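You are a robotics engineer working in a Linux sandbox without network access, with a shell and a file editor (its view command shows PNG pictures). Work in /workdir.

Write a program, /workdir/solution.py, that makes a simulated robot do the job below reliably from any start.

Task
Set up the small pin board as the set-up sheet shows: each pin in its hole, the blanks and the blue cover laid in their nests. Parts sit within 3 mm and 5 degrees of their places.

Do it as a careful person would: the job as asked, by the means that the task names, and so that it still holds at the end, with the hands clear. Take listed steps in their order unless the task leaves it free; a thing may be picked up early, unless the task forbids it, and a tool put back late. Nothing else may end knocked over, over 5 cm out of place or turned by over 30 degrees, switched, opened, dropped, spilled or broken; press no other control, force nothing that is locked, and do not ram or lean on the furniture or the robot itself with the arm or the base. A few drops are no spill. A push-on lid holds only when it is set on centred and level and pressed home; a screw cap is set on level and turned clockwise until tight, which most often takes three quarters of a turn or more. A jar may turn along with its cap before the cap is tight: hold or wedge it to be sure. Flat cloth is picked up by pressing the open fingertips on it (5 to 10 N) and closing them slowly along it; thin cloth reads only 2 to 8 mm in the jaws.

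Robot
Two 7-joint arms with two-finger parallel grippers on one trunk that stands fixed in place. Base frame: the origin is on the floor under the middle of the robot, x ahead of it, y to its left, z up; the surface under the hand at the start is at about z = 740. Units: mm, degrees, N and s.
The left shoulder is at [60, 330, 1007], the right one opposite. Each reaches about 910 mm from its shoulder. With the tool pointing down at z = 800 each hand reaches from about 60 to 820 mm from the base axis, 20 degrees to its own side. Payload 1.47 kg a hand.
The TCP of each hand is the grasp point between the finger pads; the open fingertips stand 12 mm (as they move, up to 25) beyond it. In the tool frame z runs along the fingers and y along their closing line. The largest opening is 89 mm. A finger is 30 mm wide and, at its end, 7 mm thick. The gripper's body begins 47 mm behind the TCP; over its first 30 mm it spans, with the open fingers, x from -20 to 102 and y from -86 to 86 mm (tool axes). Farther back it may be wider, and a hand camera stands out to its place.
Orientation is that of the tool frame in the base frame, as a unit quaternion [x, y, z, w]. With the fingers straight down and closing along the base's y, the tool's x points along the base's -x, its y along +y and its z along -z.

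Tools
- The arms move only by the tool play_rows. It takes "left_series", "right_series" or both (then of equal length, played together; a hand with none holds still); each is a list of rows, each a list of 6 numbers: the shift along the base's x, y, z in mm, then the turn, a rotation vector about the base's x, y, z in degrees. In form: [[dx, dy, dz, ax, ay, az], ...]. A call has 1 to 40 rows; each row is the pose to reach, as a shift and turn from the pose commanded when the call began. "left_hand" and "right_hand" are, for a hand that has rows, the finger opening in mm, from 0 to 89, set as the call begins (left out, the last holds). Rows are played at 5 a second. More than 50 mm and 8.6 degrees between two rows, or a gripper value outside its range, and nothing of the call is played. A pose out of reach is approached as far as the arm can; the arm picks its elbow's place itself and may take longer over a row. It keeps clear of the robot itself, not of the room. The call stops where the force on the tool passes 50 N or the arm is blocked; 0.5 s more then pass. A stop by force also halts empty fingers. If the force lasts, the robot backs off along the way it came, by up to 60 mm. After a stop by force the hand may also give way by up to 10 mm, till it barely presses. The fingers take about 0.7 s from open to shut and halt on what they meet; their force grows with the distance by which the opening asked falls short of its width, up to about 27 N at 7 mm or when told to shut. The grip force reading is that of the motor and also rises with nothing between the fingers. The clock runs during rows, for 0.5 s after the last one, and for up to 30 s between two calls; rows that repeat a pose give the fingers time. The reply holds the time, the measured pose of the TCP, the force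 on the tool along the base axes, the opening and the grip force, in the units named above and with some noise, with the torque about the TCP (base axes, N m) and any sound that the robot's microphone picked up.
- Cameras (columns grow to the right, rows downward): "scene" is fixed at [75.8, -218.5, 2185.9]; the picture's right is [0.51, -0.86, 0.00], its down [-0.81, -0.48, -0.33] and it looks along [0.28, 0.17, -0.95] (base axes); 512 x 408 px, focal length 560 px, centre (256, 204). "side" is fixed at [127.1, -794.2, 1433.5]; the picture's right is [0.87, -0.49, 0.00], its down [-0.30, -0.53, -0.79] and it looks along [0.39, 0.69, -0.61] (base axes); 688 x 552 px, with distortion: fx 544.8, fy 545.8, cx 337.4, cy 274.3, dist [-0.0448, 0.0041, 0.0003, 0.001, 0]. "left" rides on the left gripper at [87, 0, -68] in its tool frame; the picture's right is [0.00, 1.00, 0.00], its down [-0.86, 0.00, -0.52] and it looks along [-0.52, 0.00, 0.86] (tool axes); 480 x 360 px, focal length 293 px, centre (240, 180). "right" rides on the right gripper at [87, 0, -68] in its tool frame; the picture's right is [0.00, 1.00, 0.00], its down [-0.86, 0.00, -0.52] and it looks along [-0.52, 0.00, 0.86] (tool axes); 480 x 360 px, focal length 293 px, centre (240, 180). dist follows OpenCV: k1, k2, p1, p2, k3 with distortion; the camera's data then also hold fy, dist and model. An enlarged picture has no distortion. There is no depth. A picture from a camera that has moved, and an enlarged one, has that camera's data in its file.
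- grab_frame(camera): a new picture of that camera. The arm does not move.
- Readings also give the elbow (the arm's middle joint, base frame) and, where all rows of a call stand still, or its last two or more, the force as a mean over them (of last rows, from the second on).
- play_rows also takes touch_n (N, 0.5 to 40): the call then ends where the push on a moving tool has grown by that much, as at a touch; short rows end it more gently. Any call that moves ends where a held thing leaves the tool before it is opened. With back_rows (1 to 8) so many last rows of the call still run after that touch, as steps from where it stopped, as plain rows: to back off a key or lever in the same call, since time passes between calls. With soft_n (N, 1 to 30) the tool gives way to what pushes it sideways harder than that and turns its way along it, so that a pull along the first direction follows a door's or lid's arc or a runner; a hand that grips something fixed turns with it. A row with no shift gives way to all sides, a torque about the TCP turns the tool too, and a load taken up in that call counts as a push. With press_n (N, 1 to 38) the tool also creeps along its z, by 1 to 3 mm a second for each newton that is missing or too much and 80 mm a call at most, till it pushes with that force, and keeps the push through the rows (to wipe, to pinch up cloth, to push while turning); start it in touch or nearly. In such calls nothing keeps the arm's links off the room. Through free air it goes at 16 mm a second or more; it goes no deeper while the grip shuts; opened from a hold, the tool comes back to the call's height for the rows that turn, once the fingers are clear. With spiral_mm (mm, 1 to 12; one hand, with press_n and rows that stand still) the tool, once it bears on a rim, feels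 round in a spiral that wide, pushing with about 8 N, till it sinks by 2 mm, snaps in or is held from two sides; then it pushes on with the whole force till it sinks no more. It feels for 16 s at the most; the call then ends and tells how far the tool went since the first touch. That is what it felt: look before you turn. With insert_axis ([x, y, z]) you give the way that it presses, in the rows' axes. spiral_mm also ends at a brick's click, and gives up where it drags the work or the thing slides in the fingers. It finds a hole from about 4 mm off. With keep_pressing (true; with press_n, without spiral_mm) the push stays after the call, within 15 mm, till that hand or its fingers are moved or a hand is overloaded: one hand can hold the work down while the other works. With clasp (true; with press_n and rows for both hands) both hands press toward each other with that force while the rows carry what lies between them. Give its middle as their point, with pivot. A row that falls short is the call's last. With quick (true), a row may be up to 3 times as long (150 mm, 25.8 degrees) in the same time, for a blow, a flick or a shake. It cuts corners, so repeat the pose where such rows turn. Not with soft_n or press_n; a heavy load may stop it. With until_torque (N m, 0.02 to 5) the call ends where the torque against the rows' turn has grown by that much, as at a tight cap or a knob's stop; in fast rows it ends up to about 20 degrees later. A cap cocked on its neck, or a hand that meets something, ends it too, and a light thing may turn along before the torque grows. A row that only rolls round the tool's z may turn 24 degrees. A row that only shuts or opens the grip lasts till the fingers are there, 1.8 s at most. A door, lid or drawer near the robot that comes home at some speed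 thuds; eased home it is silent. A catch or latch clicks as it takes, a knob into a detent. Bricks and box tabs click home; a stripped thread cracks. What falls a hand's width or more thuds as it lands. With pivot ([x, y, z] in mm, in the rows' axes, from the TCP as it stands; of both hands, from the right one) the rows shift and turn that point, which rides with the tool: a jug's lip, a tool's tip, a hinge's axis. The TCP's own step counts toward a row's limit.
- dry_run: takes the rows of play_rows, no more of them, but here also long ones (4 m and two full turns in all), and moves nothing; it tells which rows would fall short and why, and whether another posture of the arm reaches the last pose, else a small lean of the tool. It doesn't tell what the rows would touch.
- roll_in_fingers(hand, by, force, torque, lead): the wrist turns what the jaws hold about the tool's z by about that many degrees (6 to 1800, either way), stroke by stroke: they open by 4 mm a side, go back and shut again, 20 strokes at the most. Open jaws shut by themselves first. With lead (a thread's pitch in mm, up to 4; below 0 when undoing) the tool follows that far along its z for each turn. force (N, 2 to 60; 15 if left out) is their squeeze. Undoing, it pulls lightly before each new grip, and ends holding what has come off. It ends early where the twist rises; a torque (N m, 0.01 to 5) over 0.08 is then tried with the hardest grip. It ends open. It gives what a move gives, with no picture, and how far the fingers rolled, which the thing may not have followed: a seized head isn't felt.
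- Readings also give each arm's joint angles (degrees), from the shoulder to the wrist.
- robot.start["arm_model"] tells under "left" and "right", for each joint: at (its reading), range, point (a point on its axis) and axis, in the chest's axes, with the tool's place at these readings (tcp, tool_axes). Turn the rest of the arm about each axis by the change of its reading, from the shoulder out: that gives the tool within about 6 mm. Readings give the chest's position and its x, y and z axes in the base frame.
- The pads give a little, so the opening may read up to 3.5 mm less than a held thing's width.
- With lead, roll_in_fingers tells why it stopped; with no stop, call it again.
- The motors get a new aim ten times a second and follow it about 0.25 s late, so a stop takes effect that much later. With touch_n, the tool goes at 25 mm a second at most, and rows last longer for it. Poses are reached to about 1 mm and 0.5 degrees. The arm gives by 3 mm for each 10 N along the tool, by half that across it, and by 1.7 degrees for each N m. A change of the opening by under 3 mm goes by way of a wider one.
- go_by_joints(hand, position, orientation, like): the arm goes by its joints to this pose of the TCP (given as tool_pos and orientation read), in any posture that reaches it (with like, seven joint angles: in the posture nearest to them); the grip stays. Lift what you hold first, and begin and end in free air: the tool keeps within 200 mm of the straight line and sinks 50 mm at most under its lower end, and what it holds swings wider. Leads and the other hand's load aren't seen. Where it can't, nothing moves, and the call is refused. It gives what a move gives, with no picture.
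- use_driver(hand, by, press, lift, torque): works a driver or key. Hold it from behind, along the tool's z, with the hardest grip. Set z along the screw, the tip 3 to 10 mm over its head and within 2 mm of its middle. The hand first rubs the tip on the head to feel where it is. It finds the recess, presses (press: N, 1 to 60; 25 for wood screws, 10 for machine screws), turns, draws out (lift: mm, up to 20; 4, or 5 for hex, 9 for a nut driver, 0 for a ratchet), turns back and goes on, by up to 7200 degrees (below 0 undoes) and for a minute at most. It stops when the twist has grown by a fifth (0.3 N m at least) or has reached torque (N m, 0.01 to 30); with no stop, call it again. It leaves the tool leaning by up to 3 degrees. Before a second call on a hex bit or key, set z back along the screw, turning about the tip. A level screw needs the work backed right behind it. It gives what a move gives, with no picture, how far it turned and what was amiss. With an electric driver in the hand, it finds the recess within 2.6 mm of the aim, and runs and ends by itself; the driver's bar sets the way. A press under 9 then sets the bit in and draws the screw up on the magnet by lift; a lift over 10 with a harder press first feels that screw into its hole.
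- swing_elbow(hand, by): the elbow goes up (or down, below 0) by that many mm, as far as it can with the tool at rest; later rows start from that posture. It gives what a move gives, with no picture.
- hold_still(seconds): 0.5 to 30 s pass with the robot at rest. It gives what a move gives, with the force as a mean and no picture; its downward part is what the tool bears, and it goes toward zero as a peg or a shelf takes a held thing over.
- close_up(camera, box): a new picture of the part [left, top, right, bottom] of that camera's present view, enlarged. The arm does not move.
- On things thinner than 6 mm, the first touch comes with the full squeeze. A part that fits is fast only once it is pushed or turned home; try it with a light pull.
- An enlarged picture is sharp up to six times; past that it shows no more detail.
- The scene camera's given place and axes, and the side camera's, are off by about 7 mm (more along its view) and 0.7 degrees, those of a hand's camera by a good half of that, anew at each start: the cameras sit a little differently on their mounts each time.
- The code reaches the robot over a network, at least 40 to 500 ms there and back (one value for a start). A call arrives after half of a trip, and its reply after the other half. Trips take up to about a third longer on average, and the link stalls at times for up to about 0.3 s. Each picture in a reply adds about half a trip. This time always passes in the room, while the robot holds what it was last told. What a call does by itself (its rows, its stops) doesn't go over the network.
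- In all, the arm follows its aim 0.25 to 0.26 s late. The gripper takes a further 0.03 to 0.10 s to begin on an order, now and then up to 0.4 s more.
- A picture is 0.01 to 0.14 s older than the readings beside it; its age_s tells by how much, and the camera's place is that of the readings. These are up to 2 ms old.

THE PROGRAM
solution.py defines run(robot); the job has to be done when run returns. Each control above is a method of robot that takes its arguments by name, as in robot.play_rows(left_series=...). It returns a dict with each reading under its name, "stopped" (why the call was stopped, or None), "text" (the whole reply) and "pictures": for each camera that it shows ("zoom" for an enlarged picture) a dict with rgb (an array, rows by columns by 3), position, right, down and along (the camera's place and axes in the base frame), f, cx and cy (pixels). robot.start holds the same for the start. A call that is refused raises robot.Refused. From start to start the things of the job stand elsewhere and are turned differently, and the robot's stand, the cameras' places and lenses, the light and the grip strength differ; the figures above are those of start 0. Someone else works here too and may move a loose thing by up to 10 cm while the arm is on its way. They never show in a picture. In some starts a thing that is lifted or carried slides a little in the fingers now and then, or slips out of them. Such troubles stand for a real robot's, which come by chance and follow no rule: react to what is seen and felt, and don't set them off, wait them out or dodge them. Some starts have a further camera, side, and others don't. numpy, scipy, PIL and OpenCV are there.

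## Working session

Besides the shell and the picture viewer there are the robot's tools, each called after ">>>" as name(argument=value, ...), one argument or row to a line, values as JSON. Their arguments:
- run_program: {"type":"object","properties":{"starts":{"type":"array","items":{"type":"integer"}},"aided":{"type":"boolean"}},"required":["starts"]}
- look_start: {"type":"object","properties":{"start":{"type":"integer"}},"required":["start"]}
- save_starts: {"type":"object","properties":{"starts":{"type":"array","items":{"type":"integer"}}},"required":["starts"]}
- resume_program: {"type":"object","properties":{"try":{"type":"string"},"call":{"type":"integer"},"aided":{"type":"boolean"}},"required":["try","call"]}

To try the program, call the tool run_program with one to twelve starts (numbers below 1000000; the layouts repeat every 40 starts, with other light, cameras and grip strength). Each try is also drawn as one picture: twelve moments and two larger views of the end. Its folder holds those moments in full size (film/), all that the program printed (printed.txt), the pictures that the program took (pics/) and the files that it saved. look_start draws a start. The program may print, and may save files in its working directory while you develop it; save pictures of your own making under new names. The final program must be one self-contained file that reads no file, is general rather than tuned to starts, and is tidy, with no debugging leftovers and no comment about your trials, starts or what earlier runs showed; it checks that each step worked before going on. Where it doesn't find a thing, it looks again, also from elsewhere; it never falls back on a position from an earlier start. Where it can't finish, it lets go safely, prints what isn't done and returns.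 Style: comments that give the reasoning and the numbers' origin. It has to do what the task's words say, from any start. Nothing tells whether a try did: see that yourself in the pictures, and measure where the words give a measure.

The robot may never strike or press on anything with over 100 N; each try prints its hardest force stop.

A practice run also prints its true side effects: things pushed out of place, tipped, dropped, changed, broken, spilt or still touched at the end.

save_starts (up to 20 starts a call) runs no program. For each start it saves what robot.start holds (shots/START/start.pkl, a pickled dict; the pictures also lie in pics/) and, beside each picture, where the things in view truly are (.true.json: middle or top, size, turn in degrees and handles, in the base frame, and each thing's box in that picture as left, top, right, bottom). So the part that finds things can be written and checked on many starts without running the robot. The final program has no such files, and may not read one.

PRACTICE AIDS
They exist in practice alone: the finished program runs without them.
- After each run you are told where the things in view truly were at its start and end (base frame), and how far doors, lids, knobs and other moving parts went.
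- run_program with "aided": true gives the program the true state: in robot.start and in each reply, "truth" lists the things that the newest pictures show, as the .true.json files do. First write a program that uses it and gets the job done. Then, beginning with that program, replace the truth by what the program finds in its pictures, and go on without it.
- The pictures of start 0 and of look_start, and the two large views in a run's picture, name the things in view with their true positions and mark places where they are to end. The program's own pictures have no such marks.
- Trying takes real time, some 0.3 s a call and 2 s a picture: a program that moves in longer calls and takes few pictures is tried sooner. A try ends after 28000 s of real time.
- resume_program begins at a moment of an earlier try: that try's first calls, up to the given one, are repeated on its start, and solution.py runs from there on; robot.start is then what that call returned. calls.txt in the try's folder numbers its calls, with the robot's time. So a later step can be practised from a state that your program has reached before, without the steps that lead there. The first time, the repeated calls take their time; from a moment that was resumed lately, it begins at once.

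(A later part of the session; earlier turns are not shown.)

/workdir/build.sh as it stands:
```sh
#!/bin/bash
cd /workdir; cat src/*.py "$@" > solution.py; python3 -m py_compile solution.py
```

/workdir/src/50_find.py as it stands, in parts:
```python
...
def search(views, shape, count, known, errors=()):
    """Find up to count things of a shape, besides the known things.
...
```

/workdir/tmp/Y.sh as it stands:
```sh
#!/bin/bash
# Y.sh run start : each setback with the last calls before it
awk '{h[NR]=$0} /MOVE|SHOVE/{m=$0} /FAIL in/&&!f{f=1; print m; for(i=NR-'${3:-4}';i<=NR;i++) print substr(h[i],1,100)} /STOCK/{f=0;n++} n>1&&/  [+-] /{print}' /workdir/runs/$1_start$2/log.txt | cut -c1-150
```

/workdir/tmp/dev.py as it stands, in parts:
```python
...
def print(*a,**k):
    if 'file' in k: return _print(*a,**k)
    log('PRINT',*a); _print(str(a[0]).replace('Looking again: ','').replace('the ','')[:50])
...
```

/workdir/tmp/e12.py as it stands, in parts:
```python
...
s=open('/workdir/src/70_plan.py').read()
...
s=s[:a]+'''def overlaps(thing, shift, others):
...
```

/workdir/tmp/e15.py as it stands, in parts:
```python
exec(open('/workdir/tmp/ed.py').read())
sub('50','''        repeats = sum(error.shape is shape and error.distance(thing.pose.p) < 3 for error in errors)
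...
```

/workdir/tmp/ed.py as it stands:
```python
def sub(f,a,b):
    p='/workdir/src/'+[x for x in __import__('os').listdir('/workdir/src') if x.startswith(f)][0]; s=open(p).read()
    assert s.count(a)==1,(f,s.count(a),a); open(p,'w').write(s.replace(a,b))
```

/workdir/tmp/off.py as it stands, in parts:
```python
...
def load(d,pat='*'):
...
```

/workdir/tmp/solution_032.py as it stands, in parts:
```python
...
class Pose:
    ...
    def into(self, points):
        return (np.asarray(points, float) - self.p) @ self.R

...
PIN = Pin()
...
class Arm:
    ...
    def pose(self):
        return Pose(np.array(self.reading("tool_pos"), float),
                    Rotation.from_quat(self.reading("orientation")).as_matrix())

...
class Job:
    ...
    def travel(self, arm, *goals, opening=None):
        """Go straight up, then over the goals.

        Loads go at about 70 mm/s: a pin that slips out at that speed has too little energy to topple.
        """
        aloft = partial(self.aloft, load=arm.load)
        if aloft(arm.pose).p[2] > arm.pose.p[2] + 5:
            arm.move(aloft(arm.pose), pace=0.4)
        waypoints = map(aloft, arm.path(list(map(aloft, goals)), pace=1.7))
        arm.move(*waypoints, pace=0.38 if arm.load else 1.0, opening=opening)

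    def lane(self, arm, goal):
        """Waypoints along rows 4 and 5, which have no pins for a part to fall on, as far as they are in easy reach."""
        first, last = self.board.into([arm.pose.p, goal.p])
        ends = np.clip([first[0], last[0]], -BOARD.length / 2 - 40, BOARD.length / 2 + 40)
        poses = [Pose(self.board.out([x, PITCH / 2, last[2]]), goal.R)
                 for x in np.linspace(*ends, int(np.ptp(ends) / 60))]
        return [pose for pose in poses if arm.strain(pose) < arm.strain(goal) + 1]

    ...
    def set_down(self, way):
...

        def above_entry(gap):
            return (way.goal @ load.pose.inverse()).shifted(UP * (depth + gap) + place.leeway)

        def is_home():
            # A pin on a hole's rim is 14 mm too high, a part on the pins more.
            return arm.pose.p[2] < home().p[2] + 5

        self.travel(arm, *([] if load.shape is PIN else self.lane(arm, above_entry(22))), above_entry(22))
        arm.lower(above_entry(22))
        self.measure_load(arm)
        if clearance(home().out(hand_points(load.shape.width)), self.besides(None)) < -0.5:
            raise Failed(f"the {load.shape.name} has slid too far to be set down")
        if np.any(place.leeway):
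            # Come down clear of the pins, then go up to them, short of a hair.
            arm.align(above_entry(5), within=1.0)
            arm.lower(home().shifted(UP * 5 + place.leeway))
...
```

View /workdir/runs/033_start215/film.png

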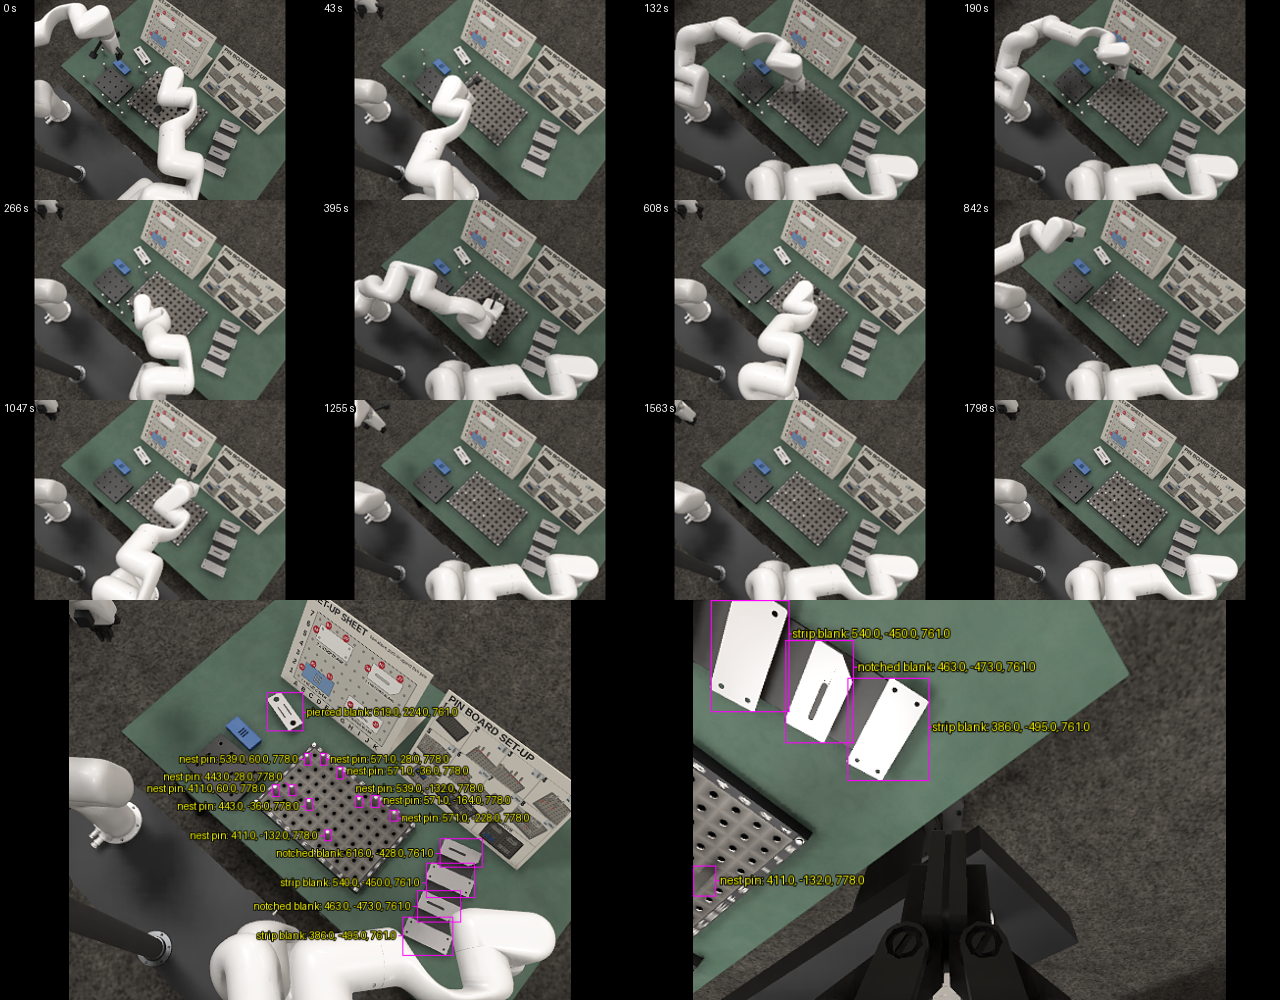

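```bash
cd /workdir && rm -rf tmp/src_ctx8 && cp -r src tmp/src_ctx8 && python3 - <<'E'
exec(open('tmp/ed.py').read())
sub('80','''        Loads go at about 70 mm/s: a pin that slips out at that speed has too little energy to topple.
        """
        aloft = partial(self.aloft, load=arm.load)
''','''        Loads go at about 70 mm/s. That is just the energy that would tip a pin over the rim of its
        spigot if it slipped out, and a fallen pin may roll away; so upright pins go at half of it.
        """
        aloft, pace = partial(self.aloft, load=arm.load), 0.38 if arm.load else 1.0
        if arm.load and arm.load.shape is PIN and (arm.pose @ arm.load.pose).tilt < 8:
            pace /= 2
''')
sub('80','''pace=0.38 if arm.load else 1.0, opening=opening)''','''pace=pace, opening=opening)''')
sub('80','''        """Waypoints along rows 4 and 5, which have no pins for a part to fall on, as far as they are in easy reach."""
        first, last = self.board.into([arm.pose.p, goal.p])
''','''        """Waypoints for a load along rows 4 and 5, as far as they are in easy reach.

        These rows have no pins to fall on, and are far from the table's edge.
        """
        first, last = self.board.into([arm.pose.p, goal.p])
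        # A pin goes straight if that is farther still from the edge, or if it is turned upright on the way.
        if arm.load.shape is PIN and (min(first[1], last[1]) > 0 or (arm.pose @ arm.load.pose).tilt > 8):
            return []
''')
sub('80','''*([] if load.shape is PIN else self.lane(arm, above_entry(22))), above''','''*self.lane(arm, above_entry(22)), above''')
E
cat > tmp/pinsonly.py <<'E'

_places=places_on
def places_on(board): return _places(board)[:11]
Job.MOST_SETBACKS=6
E
./build.sh tmp/dev.py tmp/pinsonly.py
```

```text
(no output)
```

>>> run_program(
  starts=[204,208,214,215,216,217,218,222,223,3,32,148],
  aided=true,
)

```text
start 204: the program ran to its end; ended at 936 s after 473 calls; force stops 0; side effects: none; picture: runs/034_start204/film.png
truly, at the start (base frame, mm): nest pin middle [579.0, 266.0, 771.0], turned -88.0 degrees; nest pin middle [510.0, 356.0, 771.0], turned -155.0 degrees; nest pin middle [362.0, 348.0, 771.0], turned -139.0 degrees; nest pin middle [362.0, -195.0, 771.0], turned 24.0 degrees; nest pin middle [389.0, -15.0, 771.0], turned 56.0 degrees; nest pin middle [663.0, 192.0, 771.0], turned 170.0 degrees; nest pin middle [640.0, 263.0, 771.0], turned 58.0 degrees; nest pin middle [427.0, 315.0, 771.0], turned 85.0 degrees; nest pin middle [527.0, 125.0, 771.0], turned 99.0 degrees; nest pin middle [530.0, 312.0, 771.0], turned 138.0 degrees; nest pin middle [660.0, 13.0, 771.0], turned 3.0 degrees; strip blank middle [370.0, -399.0, 761.0], turned -108.0 degrees; strip blank middle [522.0, -448.0, 761.0], turned -108.0 degrees; notched blank middle [446.0, -423.0, 761.0], turned -108.0 degrees; notched blank middle [598.0, -473.0, 761.0], turned -108.0 degrees; pierced blank middle [593.0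, 161.0, 761.0], turned -88.0 degrees
truly, at the end (base frame, mm): nest pin middle [493.0, -22.0, 778.0], turned -101.0 degrees; nest pin middle [621.0, -22.0, 778.0], turned -148.0 degrees; nest pin middle [461.0, -278.0, 778.0], turned -134.0 degrees; nest pin middle [589.0, -182.0, 778.0], turned 30.0 degrees; nest pin middle [621.0, -214.0, 778.0], turned 62.0 degrees; nest pin middle [621.0, -86.0, 778.0], turned 155.0 degrees; nest pin middle [589.0, 10.0, 778.0], turned 53.0 degrees; nest pin middle [493.0, -86.0, 778.0], turned 78.0 degrees; nest pin middle [621.0, -278.0, 778.0], turned 98.0 degrees; nest pin middle [461.0, 10.0, 778.0], turned 125.0 degrees; nest pin middle [461.0, -182.0, 778.0], turned -13.0 degrees; strip blank middle [370.0, -399.0, 761.0], turned -108.0 degrees; strip blank middle [522.0, -448.0, 761.0], turned -108.0 degrees; notched blank middle [446.0, -423.0, 761.0], turned -108.0 degrees; notched blank middle [598.0, -473.0, 761.0], turned -108.0 degrees; pierced blank middle [593.0, 161.0, 761.0], turned -88.0 degrees
pin is not where it was
pin slipped out of fingers
The board is set up.

start 208: the program ran to its end; ended at 628 s after 342 calls; force stops 0; side effects: none; picture: runs/034_start208/film.png
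truly, at the start (base frame, mm): nest pin middle [266.0, -90.0, 771.0], turned 141.0 degrees; nest pin middle [312.0, 26.0, 771.0], turned 3.0 degrees; nest pin middle [437.0, 428.0, 771.0], turned -130.0 degrees; nest pin middle [637.0, -42.0, 771.0], turned 45.0 degrees; nest pin middle [270.0, 298.0, 771.0], turned 111.0 degrees; nest pin middle [353.0, 377.0, 771.0], turned -1.0 degrees; nest pin middle [544.0, 337.0, 771.0], turned -45.0 degrees; nest pin middle [496.0, 117.0, 771.0], turned -177.0 degrees; nest pin middle [483.0, 301.0, 771.0], turned 109.0 degrees; nest pin middle [615.0, 60.0, 771.0], turned 143.0 degrees; nest pin middle [315.0, 69.0, 771.0], turned -88.0 degrees; strip blank middle [374.0, -383.0, 761.0], turned -104.0 degrees; strip blank middle [529.0, -422.0, 761.0], turned -104.0 degrees; notched blank middle [452.0, -403.0, 761.0], turned -104.0 degrees; notched blank middle [607.0, -442.0, 761.0], turned -104.0 degrees; pierced blank middle [575.0, 244.0, 761.0], turned -80.0 degrees
truly, at the end (base frame, mm): nest pin middle [539.0, -132.0, 778.0], turned 135.0 degrees; nest pin middle [571.0, -164.0, 778.0], turned -18.0 degrees; nest pin middle [539.0, 60.0, 778.0], turned -124.0 degrees; nest pin middle [411.0, -228.0, 778.0], turned 51.0 degrees; nest pin middle [443.0, -36.0, 778.0], turned 117.0 degrees; nest pin middle [571.0, -36.0, 778.0], turned 6.0 degrees; nest pin middle [571.0, 28.0, 778.0], turned -39.0 degrees; nest pin middle [411.0, -132.0, 778.0], turned -178.0 degrees; nest pin middle [411.0, 60.0, 778.0], turned 94.0 degrees; nest pin middle [443.0, 28.0, 778.0], turned 119.0 degrees; nest pin middle [571.0, -228.0, 778.0], turned -77.0 degrees; strip blank middle [374.0, -383.0, 761.0], turned -104.0 degrees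; strip blank middle [529.0, -422.0, 761.0], turned -104.0 degrees; notched blank middle [452.0, -403.0, 761.0], turned -104.0 degrees; notched blank middle [607.0, -442.0, 761.0], turned -104.0 degrees; pierced blank middle [575.0, 244.0, 761.0], turned -80.0 degrees
The board is set up.

start 214: the program ran to its end; ended at 861 s after 453 calls; force stops 0; side effects: none; picture: runs/034_start214/film.png
truly, at the start (base frame, mm): nest pin middle [404.0, 416.0, 771.0], turned 79.0 degrees; nest pin middle [564.0, 351.0, 771.0], turned -170.0 degrees; nest pin middle [366.0, -48.0, 748.0], turned -91.0 degrees; nest pin middle [355.0, 130.0, 771.0], turned 86.0 degrees; nest pin middle [672.0, 373.0, 771.0], turned 121.0 degrees; nest pin middle [598.0, 440.0, 771.0], turned 173.0 degrees; nest pin middle [322.0, 233.0, 771.0], turned 143.0 degrees; nest pin middle [356.0, 96.0, 771.0], turned 87.0 degrees; nest pin middle [675.0, 152.0, 771.0], turned -51.0 degrees; nest pin middle [337.0, 53.0, 771.0], turned 115.0 degrees; nest pin middle [361.0, 482.0, 771.0], turned -99.0 degrees; strip blank middle [362.0, -396.0, 761.0], turned -80.0 degrees; strip blank middle [520.0, -368.0, 761.0], turned -80.0 degrees; notched blank middle [441.0, -382.0, 761.0], turned -80.0 degrees; notched blank middle [599.0, -354.0, 761.0], turned -80.0 degrees; pierced blank middle [641.0, 267.0, 761.0], turned -100.0 degrees
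truly, at the end (base frame, mm): nest pin middle [493.0, 14.0, 778.0], turned 79.0 degrees; nest pin middle [493.0, 78.0, 778.0], turned 166.0 degrees; nest pin middle [589.0, 110.0, 778.0], turned 85.0 degrees; nest pin middle [621.0, -178.0, 778.0], turned 70.0 degrees; nest pin middle [621.0, 14.0, 778.0], turned 127.0 degrees; nest pin middle [621.0, 78.0, 778.0], turned 180.0 degrees; nest pin middle [461.0, -82.0, 778.0], turned -48.0 degrees; nest pin middle [621.0, -114.0, 778.0], turned 102.0 degrees; nest pin middle [461.0, -178.0, 778.0], turned -90.0 degrees; nest pin middle [589.0, -82.0, 778.0], turned 148.0 degrees; nest pin middle [461.0, 110.0, 778.0], turned -116.0 degrees; strip blank middle [362.0, -396.0, 761.0], turned -80.0 degrees; strip blank middle [520.0, -368.0, 761.0], turned -80.0 degrees; notched blank middle [441.0, -382.0, 761.0], turned -80.0 degrees; notched blank middle [599.0, -354.0, 761.0], turned -80.0 degrees; pierced blank middle [641.0, 267.0, 761.0], turned -100.0 degrees
pin slipped out of fingers
pin slipped out of fingers
The board is set up.

start 215: the program ran to its end; ended at 799 s after 418 calls; force stops 0; side effects: none; picture: runs/034_start215/film.png
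truly, at the start (base frame, mm): nest pin middle [293.0, 91.0, 771.0], turned -54.0 degrees; nest pin middle [417.0, 331.0, 771.0], turned 23.0 degrees; nest pin middle [286.0, 358.0, 771.0], turned -30.0 degrees; nest pin middle [276.0, 141.0, 771.0], turned -153.0 degrees; nest pin middle [476.0, 406.0, 771.0], turned 34.0 degrees; nest pin middle [278.0, 47.0, 771.0], turned -114.0 degrees; nest pin middle [537.0, 167.0, 771.0], turned 73.0 degrees; nest pin middle [280.0, 197.0, 771.0], turned 121.0 degrees; nest pin middle [326.0, -83.0, 771.0], turned 166.0 degrees; nest pin middle [538.0, 116.0, 771.0], turned 42.0 degrees; nest pin middle [336.0, 53.0, 771.0], turned 109.0 degrees; strip blank middle [386.0, -495.0, 761.0], turned -74.0 degrees; strip blank middle [540.0, -450.0, 761.0], turned -74.0 degrees; notched blank middle [463.0, -473.0, 761.0], turned -74.0 degrees; notched blank middle [616.0, -428.0, 761.0], turned -74.0 degrees; pierced blank middle [619.0, 224.0, 761.0], turned -105.0 degrees
truly, at the end (base frame, mm): nest pin middle [411.0, -132.0, 778.0], turned -55.0 degrees; nest pin middle [571.0, 28.0, 778.0], turned 22.0 degrees; nest pin middle [571.0, -36.0, 778.0], turned -19.0 degrees; nest pin middle [411.0, -228.0, 778.0], turned -174.0 degrees; nest pin middle [539.0, 60.0, 778.0], turned 43.0 degrees; nest pin middle [571.0, -164.0, 778.0], turned -91.0 degrees; nest pin middle [411.0, 60.0, 778.0], turned 61.0 degrees; nest pin middle [443.0, -36.0, 778.0], turned 127.0 degrees; nest pin middle [539.0, -132.0, 778.0], turned 161.0 degrees; nest pin middle [443.0, 28.0, 778.0], turned 141.0 degrees; nest pin middle [571.0, -228.0, 778.0], turned 103.0 degrees; strip blank middle [386.0, -495.0, 761.0], turned -74.0 degrees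; strip blank middle [540.0, -450.0, 761.0], turned -74.0 degrees; notched blank middle [463.0, -473.0, 761.0], turned -74.0 degrees; notched blank middle [616.0, -428.0, 761.0], turned -74.0 degrees; pierced blank middle [619.0, 224.0, 761.0], turned -105.0 degrees
pin is not where it was
The board is set up.

start 216: the program ran to its end; ended at 599 s after 335 calls; force stops 0; side effects: none; picture: runs/034_start216/film.png
truly, at the start (base frame, mm): nest pin middle [399.0, 416.0, 771.0], turned 112.0 degrees; nest pin middle [594.0, 181.0, 771.0], turned -80.0 degrees; nest pin middle [305.0, -95.0, 771.0], turned -8.0 degrees; nest pin middle [646.0, 215.0, 771.0], turned -128.0 degrees; nest pin middle [285.0, 443.0, 771.0], turned -110.0 degrees; nest pin middle [639.0, 272.0, 771.0], turned 19.0 degrees; nest pin middle [507.0, 338.0, 771.0], turned 31.0 degrees; nest pin middle [481.0, 149.0, 771.0], turned -34.0 degrees; nest pin middle [281.0, 80.0, 771.0], turned -24.0 degrees; nest pin middle [316.0, 13.0, 748.0], turned -91.0 degrees; nest pin middle [510.0, 435.0, 771.0], turned -176.0 degrees; strip blank middle [346.0, -372.0, 761.0], turned -96.0 degrees; strip blank middle [505.0, -388.0, 761.0], turned -96.0 degrees; notched blank middle [426.0, -380.0, 761.0], turned -96.0 degrees; notched blank middle [585.0, -396.0, 761.0], turned -96.0 degrees; pierced blank middle [580.0, 270.0, 761.0], turned -90.0 degrees
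truly, at the end (base frame, mm): nest pin middle [411.0, 110.0, 778.0], turned 97.0 degrees; nest pin middle [411.0, -82.0, 778.0], turned -80.0 degrees; nest pin middle [539.0, -82.0, 778.0], turned -3.0 degrees; nest pin middle [411.0, -178.0, 778.0], turned -128.0 degrees; nest pin middle [443.0, 78.0, 778.0], turned -145.0 degrees; nest pin middle [571.0, 14.0, 778.0], turned 1.0 degrees; nest pin middle [443.0, 14.0, 778.0], turned 33.0 degrees; nest pin middle [571.0, -178.0, 778.0], turned -28.0 degrees; nest pin middle [571.0, -114.0, 778.0], turned -24.0 degrees; nest pin middle [539.0, 110.0, 778.0], turned 3.0 degrees; nest pin middle [571.0, 78.0, 778.0], turned 163.0 degrees; strip blank middle [346.0, -372.0, 761.0], turned -96.0 degrees; strip blank middle [505.0, -388.0, 761.0], turned -96.0 degrees; notched blank middle [426.0, -380.0, 761.0], turned -96.0 degrees; notched blank middle [585.0, -396.0, 761.0], turned -96.0 degrees; pierced blank middle [580.0, 270.0, 761.0], turned -90.0 degrees
The board is set up.

start 217: the program ran to its end; ended at 600 s after 333 calls; force stops 0; side effects: none; picture: runs/034_start217/film.png
truly, at the start (base frame, mm): nest pin middle [616.0, 423.0, 771.0], turned 92.0 degrees; nest pin middle [689.0, 216.0, 771.0], turned -168.0 degrees; nest pin middle [337.0, 65.0, 771.0], turned 150.0 degrees; nest pin middle [350.0, 138.0, 771.0], turned 60.0 degrees; nest pin middle [443.0, 505.0, 771.0], turned -62.0 degrees; nest pin middle [418.0, 217.0, 763.0], turned 173.0 degrees; nest pin middle [359.0, 472.0, 771.0], turned 101.0 degrees; nest pin middle [353.0, 209.0, 771.0], turned -150.0 degrees; nest pin middle [604.0, 232.0, 771.0], turned 86.0 degrees; nest pin middle [602.0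, 462.0, 771.0], turned -46.0 degrees; nest pin middle [510.0, 353.0, 771.0], turned 149.0 degrees; strip blank middle [377.0, -271.0, 761.0], turned -115.0 degrees; strip blank middle [522.0, -340.0, 761.0], turned -115.0 degrees; notched blank middle [449.0, -305.0, 761.0], turned -115.0 degrees; notched blank middle [594.0, -374.0, 761.0], turned -115.0 degrees; pierced blank middle [630.0, 320.0, 761.0], turned -90.0 degrees
truly, at the end (base frame, mm): nest pin middle [621.0, 64.0, 778.0], turned 86.0 degrees; nest pin middle [493.0, 64.0, 778.0], turned 171.0 degrees; nest pin middle [589.0, -32.0, 778.0], turned 155.0 degrees; nest pin middle [621.0, -64.0, 778.0], turned 54.0 degrees; nest pin middle [461.0, 160.0, 778.0], turned -56.0 degrees; nest pin middle [589.0, 160.0, 778.0], turned -177.0 degrees; nest pin middle [493.0, 128.0, 778.0], turned 101.0 degrees; nest pin middle [621.0, -128.0, 778.0], turned -144.0 degrees; nest pin middle [461.0, -32.0, 778.0], turned 77.0 degrees; nest pin middle [621.0, 128.0, 778.0], turned -39.0 degrees; nest pin middle [461.0, -128.0, 778.0], turned 154.0 degrees; strip blank middle [377.0, -271.0, 761.0], turned -115.0 degrees; strip blank middle [522.0, -340.0, 761.0], turned -115.0 degrees; notched blank middle [449.0, -305.0, 761.0], turned -115.0 degrees; notched blank middle [594.0, -374.0, 761.0], turned -115.0 degrees; pierced blank middle [630.0, 320.0, 761.0], turned -90.0 degrees
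The board is set up.

start 218: the program ran to its end; ended at 692 s after 345 calls; force stops 0; side effects: none; picture: runs/034_start218/film.png
truly, at the start (base frame, mm): nest pin middle [643.0, 62.0, 771.0], turned 167.0 degrees; nest pin middle [395.0, 16.0, 771.0], turned 28.0 degrees; nest pin middle [398.0, -80.0, 771.0], turned 61.0 degrees; nest pin middle [475.0, 335.0, 771.0], turned 153.0 degrees; nest pin middle [386.0, -38.0, 771.0], turned 23.0 degrees; nest pin middle [364.0, 197.0, 771.0], turned 96.0 degrees; nest pin middle [736.0, 11.0, 771.0], turned -28.0 degrees; nest pin middle [607.0, 76.0, 771.0], turned 101.0 degrees; nest pin middle [603.0, 303.0, 771.0], turned -98.0 degrees; nest pin middle [421.0, 118.0, 778.0], turned -32.0 degrees; nest pin middle [643.0, 265.0, 771.0], turned 75.0 degrees; strip blank middle [409.0, -455.0, 761.0], turned -99.0 degrees; strip blank middle [567.0, -480.0, 761.0], turned -99.0 degrees; notched blank middle [488.0, -467.0, 761.0], turned -99.0 degrees; notched blank middle [646.0, -492.0, 761.0], turned -99.0 degrees; pierced blank middle [711.0, 188.0, 761.0], turned -92.0 degrees
truly, at the end (base frame, mm): nest pin middle [543.0, -22.0, 778.0], turned 168.0 degrees; nest pin middle [671.0, -278.0, 778.0], turned 20.0 degrees; nest pin middle [639.0, -182.0, 778.0], turned 54.0 degrees; nest pin middle [671.0, -86.0, 778.0], turned 162.0 degrees; nest pin middle [671.0, -214.0, 778.0], turned 23.0 degrees; nest pin middle [511.0, -278.0, 778.0], turned 101.0 degrees; nest pin middle [511.0, 10.0, 778.0], turned -28.0 degrees; nest pin middle [543.0, -86.0, 778.0], turned 107.0 degrees; nest pin middle [639.0, 10.0, 778.0], turned -103.0 degrees; nest pin middle [671.0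, -22.0, 778.0], turned 82.0 degrees; strip blank middle [409.0, -455.0, 761.0], turned -99.0 degrees; strip blank middle [567.0, -480.0, 761.0], turned -99.0 degrees; notched blank middle [488.0, -467.0, 761.0], turned -99.0 degrees; notched blank middle [646.0, -492.0, 761.0], turned -99.0 degrees; pierced blank middle [711.0, 188.0, 761.0], turned -92.0 degrees; small cover middle [595.0, 254.0, 749.0], turned -86.0 degrees
The board is set up.

start 222: the program ran to its end; ended at 632 s after 354 calls; force stops 0; side effects: none; picture: runs/034_start222/film.png
truly, at the start (base frame, mm): nest pin middle [313.0, 249.0, 771.0], turned 167.0 degrees; nest pin middle [349.0, -3.0, 771.0], turned 94.0 degrees; nest pin middle [531.0, 355.0, 771.0], turned 77.0 degrees; nest pin middle [367.0, -110.0, 771.0], turned -28.0 degrees; nest pin middle [410.0, 150.0, 771.0], turned 60.0 degrees; nest pin middle [350.0, 30.0, 771.0], turned -75.0 degrees; nest pin middle [629.0, 423.0, 771.0], turned -152.0 degrees; nest pin middle [598.0, 173.0, 771.0], turned 29.0 degrees; nest pin middle [349.0, 72.0, 771.0], turned 77.0 degrees; nest pin middle [413.0, 425.0, 771.0], turned -152.0 degrees; nest pin middle [382.0, -42.0, 771.0], turned -137.0 degrees; strip blank middle [377.0, -333.0, 761.0], turned -96.0 degrees; strip blank middle [536.0, -350.0, 761.0], turned -96.0 degrees; notched blank middle [457.0, -342.0, 761.0], turned -96.0 degrees; notched blank middle [616.0, -359.0, 761.0], turned -96.0 degrees; pierced blank middle [646.0, 289.0, 761.0], turned -91.0 degrees
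truly, at the end (base frame, mm): nest pin middle [493.0, 78.0, 778.0], turned 168.0 degrees; nest pin middle [621.0, -178.0, 778.0], turned 87.0 degrees; nest pin middle [621.0, 14.0, 778.0], turned 83.0 degrees; nest pin middle [589.0, -82.0, 778.0], turned -34.0 degrees; nest pin middle [493.0, 14.0, 778.0], turned 60.0 degrees; nest pin middle [461.0, -82.0, 778.0], turned -85.0 degrees; nest pin middle [589.0, 110.0, 778.0], turned -158.0 degrees; nest pin middle [461.0, 110.0, 778.0], turned 19.0 degrees; nest pin middle [461.0, -178.0, 778.0], turned 77.0 degrees; nest pin middle [621.0, 78.0, 778.0], turned -151.0 degrees; nest pin middle [621.0, -114.0, 778.0], turned -131.0 degrees; strip blank middle [377.0, -333.0, 761.0], turned -96.0 degrees; strip blank middle [536.0, -350.0, 761.0], turned -96.0 degrees; notched blank middle [457.0, -342.0, 761.0], turned -96.0 degrees; notched blank middle [616.0, -359.0, 761.0], turned -96.0 degrees; pierced blank middle [646.0, 289.0, 761.0], turned -91.0 degrees
The board is set up.

start 223: the program ran to its end; ended at 763 s after 417 calls; force stops 0; side effects: none; picture: runs/034_start223/film.png
truly, at the start (base frame, mm): nest pin middle [478.0, 491.0, 771.0], turned -57.0 degrees; nest pin middle [547.0, 294.0, 771.0], turned -60.0 degrees; nest pin middle [437.0, 449.0, 771.0], turned 114.0 degrees; nest pin middle [337.0, 40.0, 771.0], turned 94.0 degrees; nest pin middle [535.0, 251.0, 771.0], turned 70.0 degrees; nest pin middle [528.0, 322.0, 748.0], turned -90.0 degrees; nest pin middle [390.0, 172.0, 771.0], turned -7.0 degrees; nest pin middle [621.0, 96.0, 778.0], turned 127.0 degrees; nest pin middle [346.0, 120.0, 771.0], turned -145.0 degrees; nest pin middle [342.0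, 165.0, 771.0], turned -11.0 degrees; nest pin middle [693.0, 170.0, 771.0], turned 22.0 degrees; strip blank middle [405.0, -408.0, 761.0], turned -60.0 degrees; strip blank middle [545.0, -329.0, 761.0], turned -60.0 degrees; notched blank middle [475.0, -368.0, 761.0], turned -60.0 degrees; notched blank middle [614.0, -289.0, 761.0], turned -60.0 degrees; pierced blank middle [665.0, 299.0, 761.0], turned -83.0 degrees
truly, at the end (base frame, mm): nest pin middle [621.0, 64.0, 778.0], turned -58.0 degrees; nest pin middle [493.0, 64.0, 778.0], turned -82.0 degrees; nest pin middle [461.0, 160.0, 778.0], turned 114.0 degrees; nest pin middle [589.0, -32.0, 778.0], turned 95.0 degrees; nest pin middle [461.0, -128.0, 778.0], turned 70.0 degrees; nest pin middle [589.0, 160.0, 778.0], turned -4.0 degrees; nest pin middle [461.0, -32.0, 778.0], turned -17.0 degrees; nest pin middle [621.0, 128.0, 778.0], turned 41.0 degrees; nest pin middle [621.0, -64.0, 778.0], turned -121.0 degrees; nest pin middle [621.0, -128.0, 778.0], turned -9.0 degrees; nest pin middle [493.0, 128.0, 778.0], turned 6.0 degrees; strip blank middle [405.0, -408.0, 761.0], turned -60.0 degrees; strip blank middle [545.0, -329.0, 761.0], turned -60.0 degrees; notched blank middle [475.0, -368.0, 761.0], turned -60.0 degrees; notched blank middle [614.0, -289.0, 761.0], turned -60.0 degrees; pierced blank middle [665.0, 299.0, 761.0], turned -83.0 degrees
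pin slipped out of fingers
The board is set up.

start 3: the program ran to its end; ended at 624 s after 331 calls; force stops 0; side effects: none; picture: runs/034_start3/film.png
truly, at the start (base frame, mm): nest pin middle [235.0, 87.0, 771.0], turned 101.0 degrees; nest pin middle [213.0, 38.0, 771.0], turned 2.0 degrees; nest pin middle [224.0, 189.0, 771.0], turned 134.0 degrees; nest pin middle [282.0, 456.0, 771.0], turned -117.0 degrees; nest pin middle [220.0, 305.0, 771.0], turned -54.0 degrees; nest pin middle [514.0, 231.0, 771.0], turned -48.0 degrees; nest pin middle [337.0, 494.0, 771.0], turned 14.0 degrees; nest pin middle [584.0, 110.0, 771.0], turned 155.0 degrees; nest pin middle [222.0, 448.0, 771.0], turned 97.0 degrees; nest pin middle [447.0, 220.0, 771.0], turned -111.0 degrees; nest pin middle [423.0, 265.0, 771.0], turned 12.0 degrees; strip blank middle [282.0, -348.0, 761.0], turned -84.0 degrees; strip blank middle [441.0, -330.0, 761.0], turned -84.0 degrees; notched blank middle [362.0, -339.0, 761.0], turned -84.0 degrees; notched blank middle [521.0, -322.0, 761.0], turned -84.0 degrees; pierced blank middle [564.0, 357.0, 761.0], turned -94.0 degrees
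truly, at the end (base frame, mm): nest pin middle [521.0, -64.0, 778.0], turned 107.0 degrees; nest pin middle [489.0, -32.0, 778.0], turned 5.0 degrees; nest pin middle [521.0, -128.0, 778.0], turned 127.0 degrees; nest pin middle [521.0, 128.0, 778.0], turned -123.0 degrees; nest pin middle [361.0, -32.0, 778.0], turned -54.0 degrees; nest pin middle [361.0, 160.0, 778.0], turned -57.0 degrees; nest pin middle [489.0, 160.0, 778.0], turned 8.0 degrees; nest pin middle [393.0, 64.0, 778.0], turned 135.0 degrees; nest pin middle [521.0, 64.0, 778.0], turned 103.0 degrees; nest pin middle [361.0, -128.0, 778.0], turned -132.0 degrees; nest pin middle [393.0, 128.0, 778.0], turned -12.0 degrees; strip blank middle [282.0, -348.0, 761.0], turned -84.0 degrees; strip blank middle [441.0, -330.0, 761.0], turned -84.0 degrees; notched blank middle [362.0, -339.0, 761.0], turned -84.0 degrees; notched blank middle [521.0, -322.0, 761.0], turned -84.0 degrees; pierced blank middle [564.0, 357.0, 761.0], turned -94.0 degrees
The board is set up.

start 32: the program ran to its end; ended at 738 s after 396 calls; force stops 0; side effects: none; picture: runs/034_start32/film.png
truly, at the start (base frame, mm): nest pin middle [343.0, 393.0, 771.0], turned -78.0 degrees; nest pin middle [236.0, 102.0, 771.0], turned -7.0 degrees; nest pin middle [270.0, 36.0, 771.0], turned 172.0 degrees; nest pin middle [229.0, -29.0, 771.0], turned 9.0 degrees; nest pin middle [245.0, 363.0, 771.0], turned -64.0 degrees; nest pin middle [430.0, 437.0, 771.0], turned 3.0 degrees; nest pin middle [238.0, -82.0, 771.0], turned 177.0 degrees; nest pin middle [321.0, 350.0, 771.0], turned -117.0 degrees; nest pin middle [587.0, 0.0, 771.0], turned -110.0 degrees; nest pin middle [594.0,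 93.0, 771.0], turned -141.0 degrees; nest pin middle [428.0, 159.0, 771.0], turned -43.0 degrees; strip blank middle [268.0, -415.0, 761.0], turned -97.0 degrees; strip blank middle [426.0, -435.0, 761.0], turned -97.0 degrees; notched blank middle [347.0, -425.0, 761.0], turned -97.0 degrees; notched blank middle [506.0, -444.0, 761.0], turned -97.0 degrees; pierced blank middle [573.0, 206.0, 761.0], turned -100.0 degrees
truly, at the end (base frame, mm): nest pin middle [521.0, 28.0, 778.0], turned -84.0 degrees; nest pin middle [361.0, -132.0, 778.0], turned -1.0 degrees; nest pin middle [521.0, -164.0, 778.0], turned 177.0 degrees; nest pin middle [521.0, -228.0, 778.0], turned 13.0 degrees; nest pin middle [361.0, 60.0, 778.0], turned -63.0 degrees; nest pin middle [489.0, 60.0, 778.0], turned 9.0 degrees; nest pin middle [489.0, -132.0, 778.0], turned 172.0 degrees; nest pin middle [521.0, -36.0, 778.0], turned -111.0 degrees; nest pin middle [393.0, -36.0, 778.0], turned -116.0 degrees; nest pin middle [393.0, 28.0, 778.0], turned 173.0 degrees; nest pin middle [361.0, -228.0, 778.0], turned -42.0 degrees; strip blank middle [268.0, -415.0, 761.0], turned -97.0 degrees; strip blank middle [426.0, -435.0, 761.0], turned -97.0 degrees; notched blank middle [347.0, -425.0, 761.0], turned -97.0 degrees; notched blank middle [506.0, -444.0, 761.0], turned -97.0 degrees; pierced blank middle [573.0, 206.0, 761.0], turned -100.0 degrees
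pin slipped out of fingers
The board is set up.

start 148: the program ran to its end; ended at 776 s after 469 calls; force stops 0; side effects: none; picture: runs/034_start148/film.png
truly, at the start (base frame, mm): nest pin middle [253.0, 296.0, 771.0], turned -113.0 degrees; nest pin middle [327.0, 306.0, 771.0], turned 163.0 degrees; nest pin middle [451.0, 83.0, 771.0], turned -165.0 degrees; nest pin middle [273.0, 47.0, 771.0], turned 15.0 degrees; nest pin middle [457.0, 164.0, 771.0], turned 57.0 degrees; nest pin middle [593.0, 158.0, 771.0], turned -118.0 degrees; nest pin middle [266.0, -64.0, 771.0], turned 119.0 degrees; nest pin middle [282.0, -128.0, 771.0], turned 150.0 degrees; nest pin middle [406.0, 132.0, 771.0], turned 70.0 degrees; nest pin middle [580.0, 70.0, 771.0], turned -63.0 degrees; nest pin middle [591.0, 2.0, 771.0], turned -30.0 degrees; strip blank middle [252.0, -463.0, 761.0], turned -99.0 degrees; strip blank middle [410.0, -487.0, 761.0], turned -99.0 degrees; notched blank middle [331.0, -475.0, 761.0], turned -99.0 degrees; notched blank middle [489.0, -499.0, 761.0], turned -99.0 degrees; pierced blank middle [530.0, 170.0, 761.0], turned -90.0 degrees
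truly, at the end (base frame, mm): nest pin middle [521.0, -86.0, 778.0], turned -119.0 degrees; nest pin middle [521.0, -22.0, 778.0], turned 162.0 degrees; nest pin middle [361.0, -182.0, 778.0], turned -165.0 degrees; nest pin middle [521.0, -278.0, 778.0], turned 21.0 degrees; nest pin middle [393.0, -22.0, 778.0], turned 36.0 degrees; nest pin middle [489.0, 10.0, 778.0], turned -111.0 degrees; nest pin middle [521.0, -214.0, 778.0], turned 110.0 degrees; nest pin middle [489.0, -182.0, 778.0], turned 160.0 degrees; nest pin middle [361.0, -278.0, 778.0], turned -102.0 degrees; nest pin middle [361.0, 10.0, 778.0], turned -75.0 degrees; nest pin middle [393.0, -86.0, 778.0], turned -35.0 degrees; strip blank middle [252.0, -463.0, 761.0], turned -99.0 degrees; strip blank middle [410.0, -487.0, 761.0], turned -99.0 degrees; notched blank middle [331.0, -475.0, 761.0], turned -99.0 degrees; notched blank middle [489.0, -499.0, 761.0], turned -99.0 degrees; pierced blank middle [530.0, 170.0, 761.0], turned -90.0 degrees
pin slipped out of fingers
pin slipped out of fingers
The board is set up.
```

```bash
cd /workdir && python3 tmp/slips.py | grep ^034; for s in 204 215; do tmp/Y.sh 034 $s 5 | head -8; done; grep -l "DRY\|REFUSED\|fell short" runs/034*/log.txt
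```

```text
034 148 tilt  0 at [581.  70. 889.]   -   -> [578.  69. 772.] tilt 0 dist 3
034 148 tilt  0 at [ 440. -116.  890.]   -   -> [ 438. -102.  768.] tilt 90 dist 14
034 204 tilt 90 at [499.   6. 858.]   -   -> [496. -20. 768.] tilt 90 dist 27
034 214 tilt  0 at [501. -83. 890.]   -   -> [499. -54. 768.] tilt 90 dist 29
034 214 tilt 90 at [466. -68. 889.]   -   -> [ 564. -107.  768.] tilt 90 dist 106
034 223 tilt  0 at [622.  96. 892.]   -   -> [617. 118. 768.] tilt 90 dist 22
034  32 tilt  0 at [439. -94. 890.]   -   -> [442. -61. 792.] tilt 0 dist 33
232 MOVE pin [662.9 192.3 771.5] tilt 0 yaw 0 m 0.73 -> pin in D7 left cost 0.6 op 34.0 tilts 15 15 camz 0.3
257    . l 4 {} [620.2 -82.7 890.9] op 16.0 F [ 0.2 -0.5  0.2] J [ -1.  53.  55.  76. -42.  58.  -4.
258    . l 4 {'touch_n': 6} [618.3 -82.9 866.4] op 8.3 F [ 1.   0.1 -0.5] J [ -1.  55.  55.  78. -45
260    . l 3 {'left_hand': 26.0} [618.5 -82.9 866.5] op 26.0 F [ 0.1 -0.4  0.6] J [ -1.  55.  55.  7
261    . l 3 {} [617.5 -83.6 925.9] op 26.0 F [-0.2  0.3  0.2] J [ -1.  51.  57.  74. -41.  62.  -5.
263    . l 3 {'left_hand': 80.0} [617.5 -83.7 925.8] op 79.9 F [-0.5 -0.9 -0.7] J [ -1.  51.  57.  7
263 FAIL in inspect the pin is not where it was
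322   + pin [607.9 -85.3 768. ] tilt 90 yaw 5 m 0.57 err [ 0.9 -1.3  0. ] tilt 90/90
478 MOVE pin [538.1 115.9 771.5] tilt 0 yaw -0 m 0.72 -> pin in B3 left cost 0.1 op 34.0 tilts 0 0 camz 0.0
500    . l 3 {'touch_n': 6} [441.7  27.8 867.1] op 16.0 F [ 0.1  0.4 -1.1] J [ -1.  14.  42. 121. -1
501    . l 3 {'touch_n': 6} [444.8  27.9 845.2] op 0.1 F [0.4 0.4 0. ] J [ -2.  18.  42. 122. -16.  
503    . l 3 {'left_hand': 26.0} [444.6  27.8 845.3] op 26.0 F [-0.6  0.3 -0.1] J [ -2.  18.  42. 12
504    . l 3 {} [444.7  26.4 905.8] op 26.0 F [ 0.1 -0.4 -0.9] J [ -4.  11.  45. 118.  -9.  55.  45.
506    . l 3 {'left_hand': 80.0} [444.8  26.4 905.7] op 80.1 F [ 0.3  0.  -0.9] J [ -4.  11.  45. 11
506 FAIL in inspect the pin is not where it was
556   + pin [443.9  32.9 768. ] tilt 90 yaw -62 m 0.58 err [-1.1 -0.1  0. ] tilt 90/90
runs/034_start148/log.txt
runs/034_start204/log.txt
runs/034_start223/log.txt
```

```bash
cd /workdir && grep -H "DRY\|REFUSED\|fell short" runs/034*/log.txt | cut -c1-260; python3 - <<'E'
import glob,re,numpy as np
np.set_printoptions(suppress=True,precision=0,linewidth=200)
for run in('031','034'):
    J=[];Z=[]
    for f in sorted(glob.glob(f'/workdir/runs/{run}*/log.txt')):
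        up=False
        for l in open(f):
            if 'MOVE' in l: up='MOVE pin' in l and 'tilt 0' in l and 'tilts 0 0' in l
            m=re.search(r'\. [lr] (\d+) \{\} \[([^\]]*)\] op (1[4-7]\.\d).*J \[([^\]]*)\]',l)
            if m and int(m.group(1))>9 and up: J.append(np.array(m.group(4).split(),float)); Z.append(float(m.group(2).split()[2]))
    print(run,len(Z),'z',np.percentile(Z,[0,5,50,95,100]),'Jmin',np.min(J,0),'Jmax',np.max(J,0))
E
python3 -c "
import pickle;s=pickle.load(open('/workdir/shots/0/start.pkl','rb'));print(s['arm_model']['left']['range'])"; grep -n "def travel" -A32 src/80_job.py
```

```text
runs/034_start148/log.txt:686 DRY left hand would fall short: row 17, 18, 19, 20, 21, 22, 23 (row 17: the arm would meet the other arm; short by 6.0 mm and 4.0 degrees; no clear posture reaches the last pose from here; it does with the tool turned by [-8.0, -9
runs/034_start204/log.txt:408 DRY left hand would fall short: row 20, 21, 22, 23, 24, 25 (row 20: joint 7 at its end (1 is at the shoulder); short by 2.0 mm and 45.0 degrees; another posture of the arm reaches the last pose)
runs/034_start204/log.txt:554 DRY left hand would fall short: row 15 (row 15: joint 2, 7 at its end (1 is at the shoulder); short by 21.0 mm and 133.0 degrees; another posture of the arm reaches the last pose)
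runs/034_start223/log.txt:98 DRY left hand would fall short: row 18, 19, 20, 21, 22, 23 (row 18: joint 7 at its end (1 is at the shoulder); short by 7.0 mm and 62.0 degrees; another posture of the arm reaches the last pose)
031 115 z [887. 889. 891. 892. 894.] Jmin [-120.  -46.  -27.   66.  -48.   49.  -50.] Jmax [ 54.  55. 134. 155.  38.  78.  87.]
034 201 z [888. 889. 891. 892. 910.] Jmin [-120.  -49.    0.   65.  -49.   49.  -66.] Jmax [ 37.  55. 139. 148.  38.  78.  86.]
[[-175.0, 175.0], [-116.0, 118.0], [-175.0, 175.0], [-3.0, 181.0], [-175.0, 175.0], [-95.0, 178.0], [-175.0, 175.0]]
50:    def travel(self, arm, *goals, opening=None):
51-        """Go straight up, then over the goals.
52-
53-        Loads go at about 70 mm/s. That is just the energy that would tip a pin over the rim of its
54-        spigot if it slipped out, and a fallen pin may roll away; so upright pins go at half of it.
55-        """
56-        aloft, pace = partial(self.aloft, load=arm.load), 0.38 if arm.load else 1.0
57-        if arm.load and arm.load.shape is PIN and (arm.pose @ arm.load.pose).tilt < 8:
58-            pace /= 2
59-        if aloft(arm.pose).p[2] > arm.pose.p[2] + 5:
60-            arm.move(aloft(arm.pose), pace=0.4)
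61-        waypoints = map(aloft, arm.path(list(map(aloft, goals)), pace=1.7))
62-        arm.move(*waypoints, pace=pace, opening=opening)
63-
64-    def lane(self, arm, goal):
65-        """Waypoints for a load along rows 4 and 5, as far as they are in easy reach.
66-
67-        These rows have no pins to fall on, and are far from the table's edge.
68-        """
69-        first, last = self.board.into([arm.pose.p, goal.p])
70-        # A pin goes straight if that is farther still from the edge, or if it is turned upright on the way.
71-        if arm.load.shape is PIN and (min(first[1], last[1]) > 0 or (arm.pose @ arm.load.pose).tilt > 8):
72-            return []
73-        ends = np.clip([first[0], last[0]], -BOARD.length / 2 - 40, BOARD.length / 2 + 40)
74-        poses = [Pose(self.board.out([x, PITCH / 2, last[2]]), goal.R)
75-                 for x in np.linspace(*ends, int(np.ptp(ends) / 60))]
76-        return [pose for pose in poses if arm.strain(pose) < arm.strain(goal) + 1]
77-
78-    def reaches(self, arm, *stops):
79-        """Ask the robot whether the arm can go down to each (pose, load) in turn."""
80-        self.work_with(arm)
81-        goals = [self.aloft(arm.pose)]
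82-        for pose, load in stops:
```

```bash
cd /workdir && python3 - <<'E'
exec(open('tmp/ed.py').read())
sub('80','''        Loads go at about 70 mm/s. That is just the energy that would tip a pin over the rim of its
        spigot if it slipped out, and a fallen pin may roll away; so upright pins go at half of it.
''','''        Loads go at about 70 mm/s. A pin that slips out at that speed has the energy to tip over the
        rim of its spigot and roll away, so upright pins go half as fast.
''')
E
./build.sh; md5sum solution.py; tail -4 solution.py; grep -c "truth\|pickle" solution.py
```

```text
1b635a16f8e170379edbb50112cf5436  solution.py


def run(robot):
    Job(robot).run()
0
```

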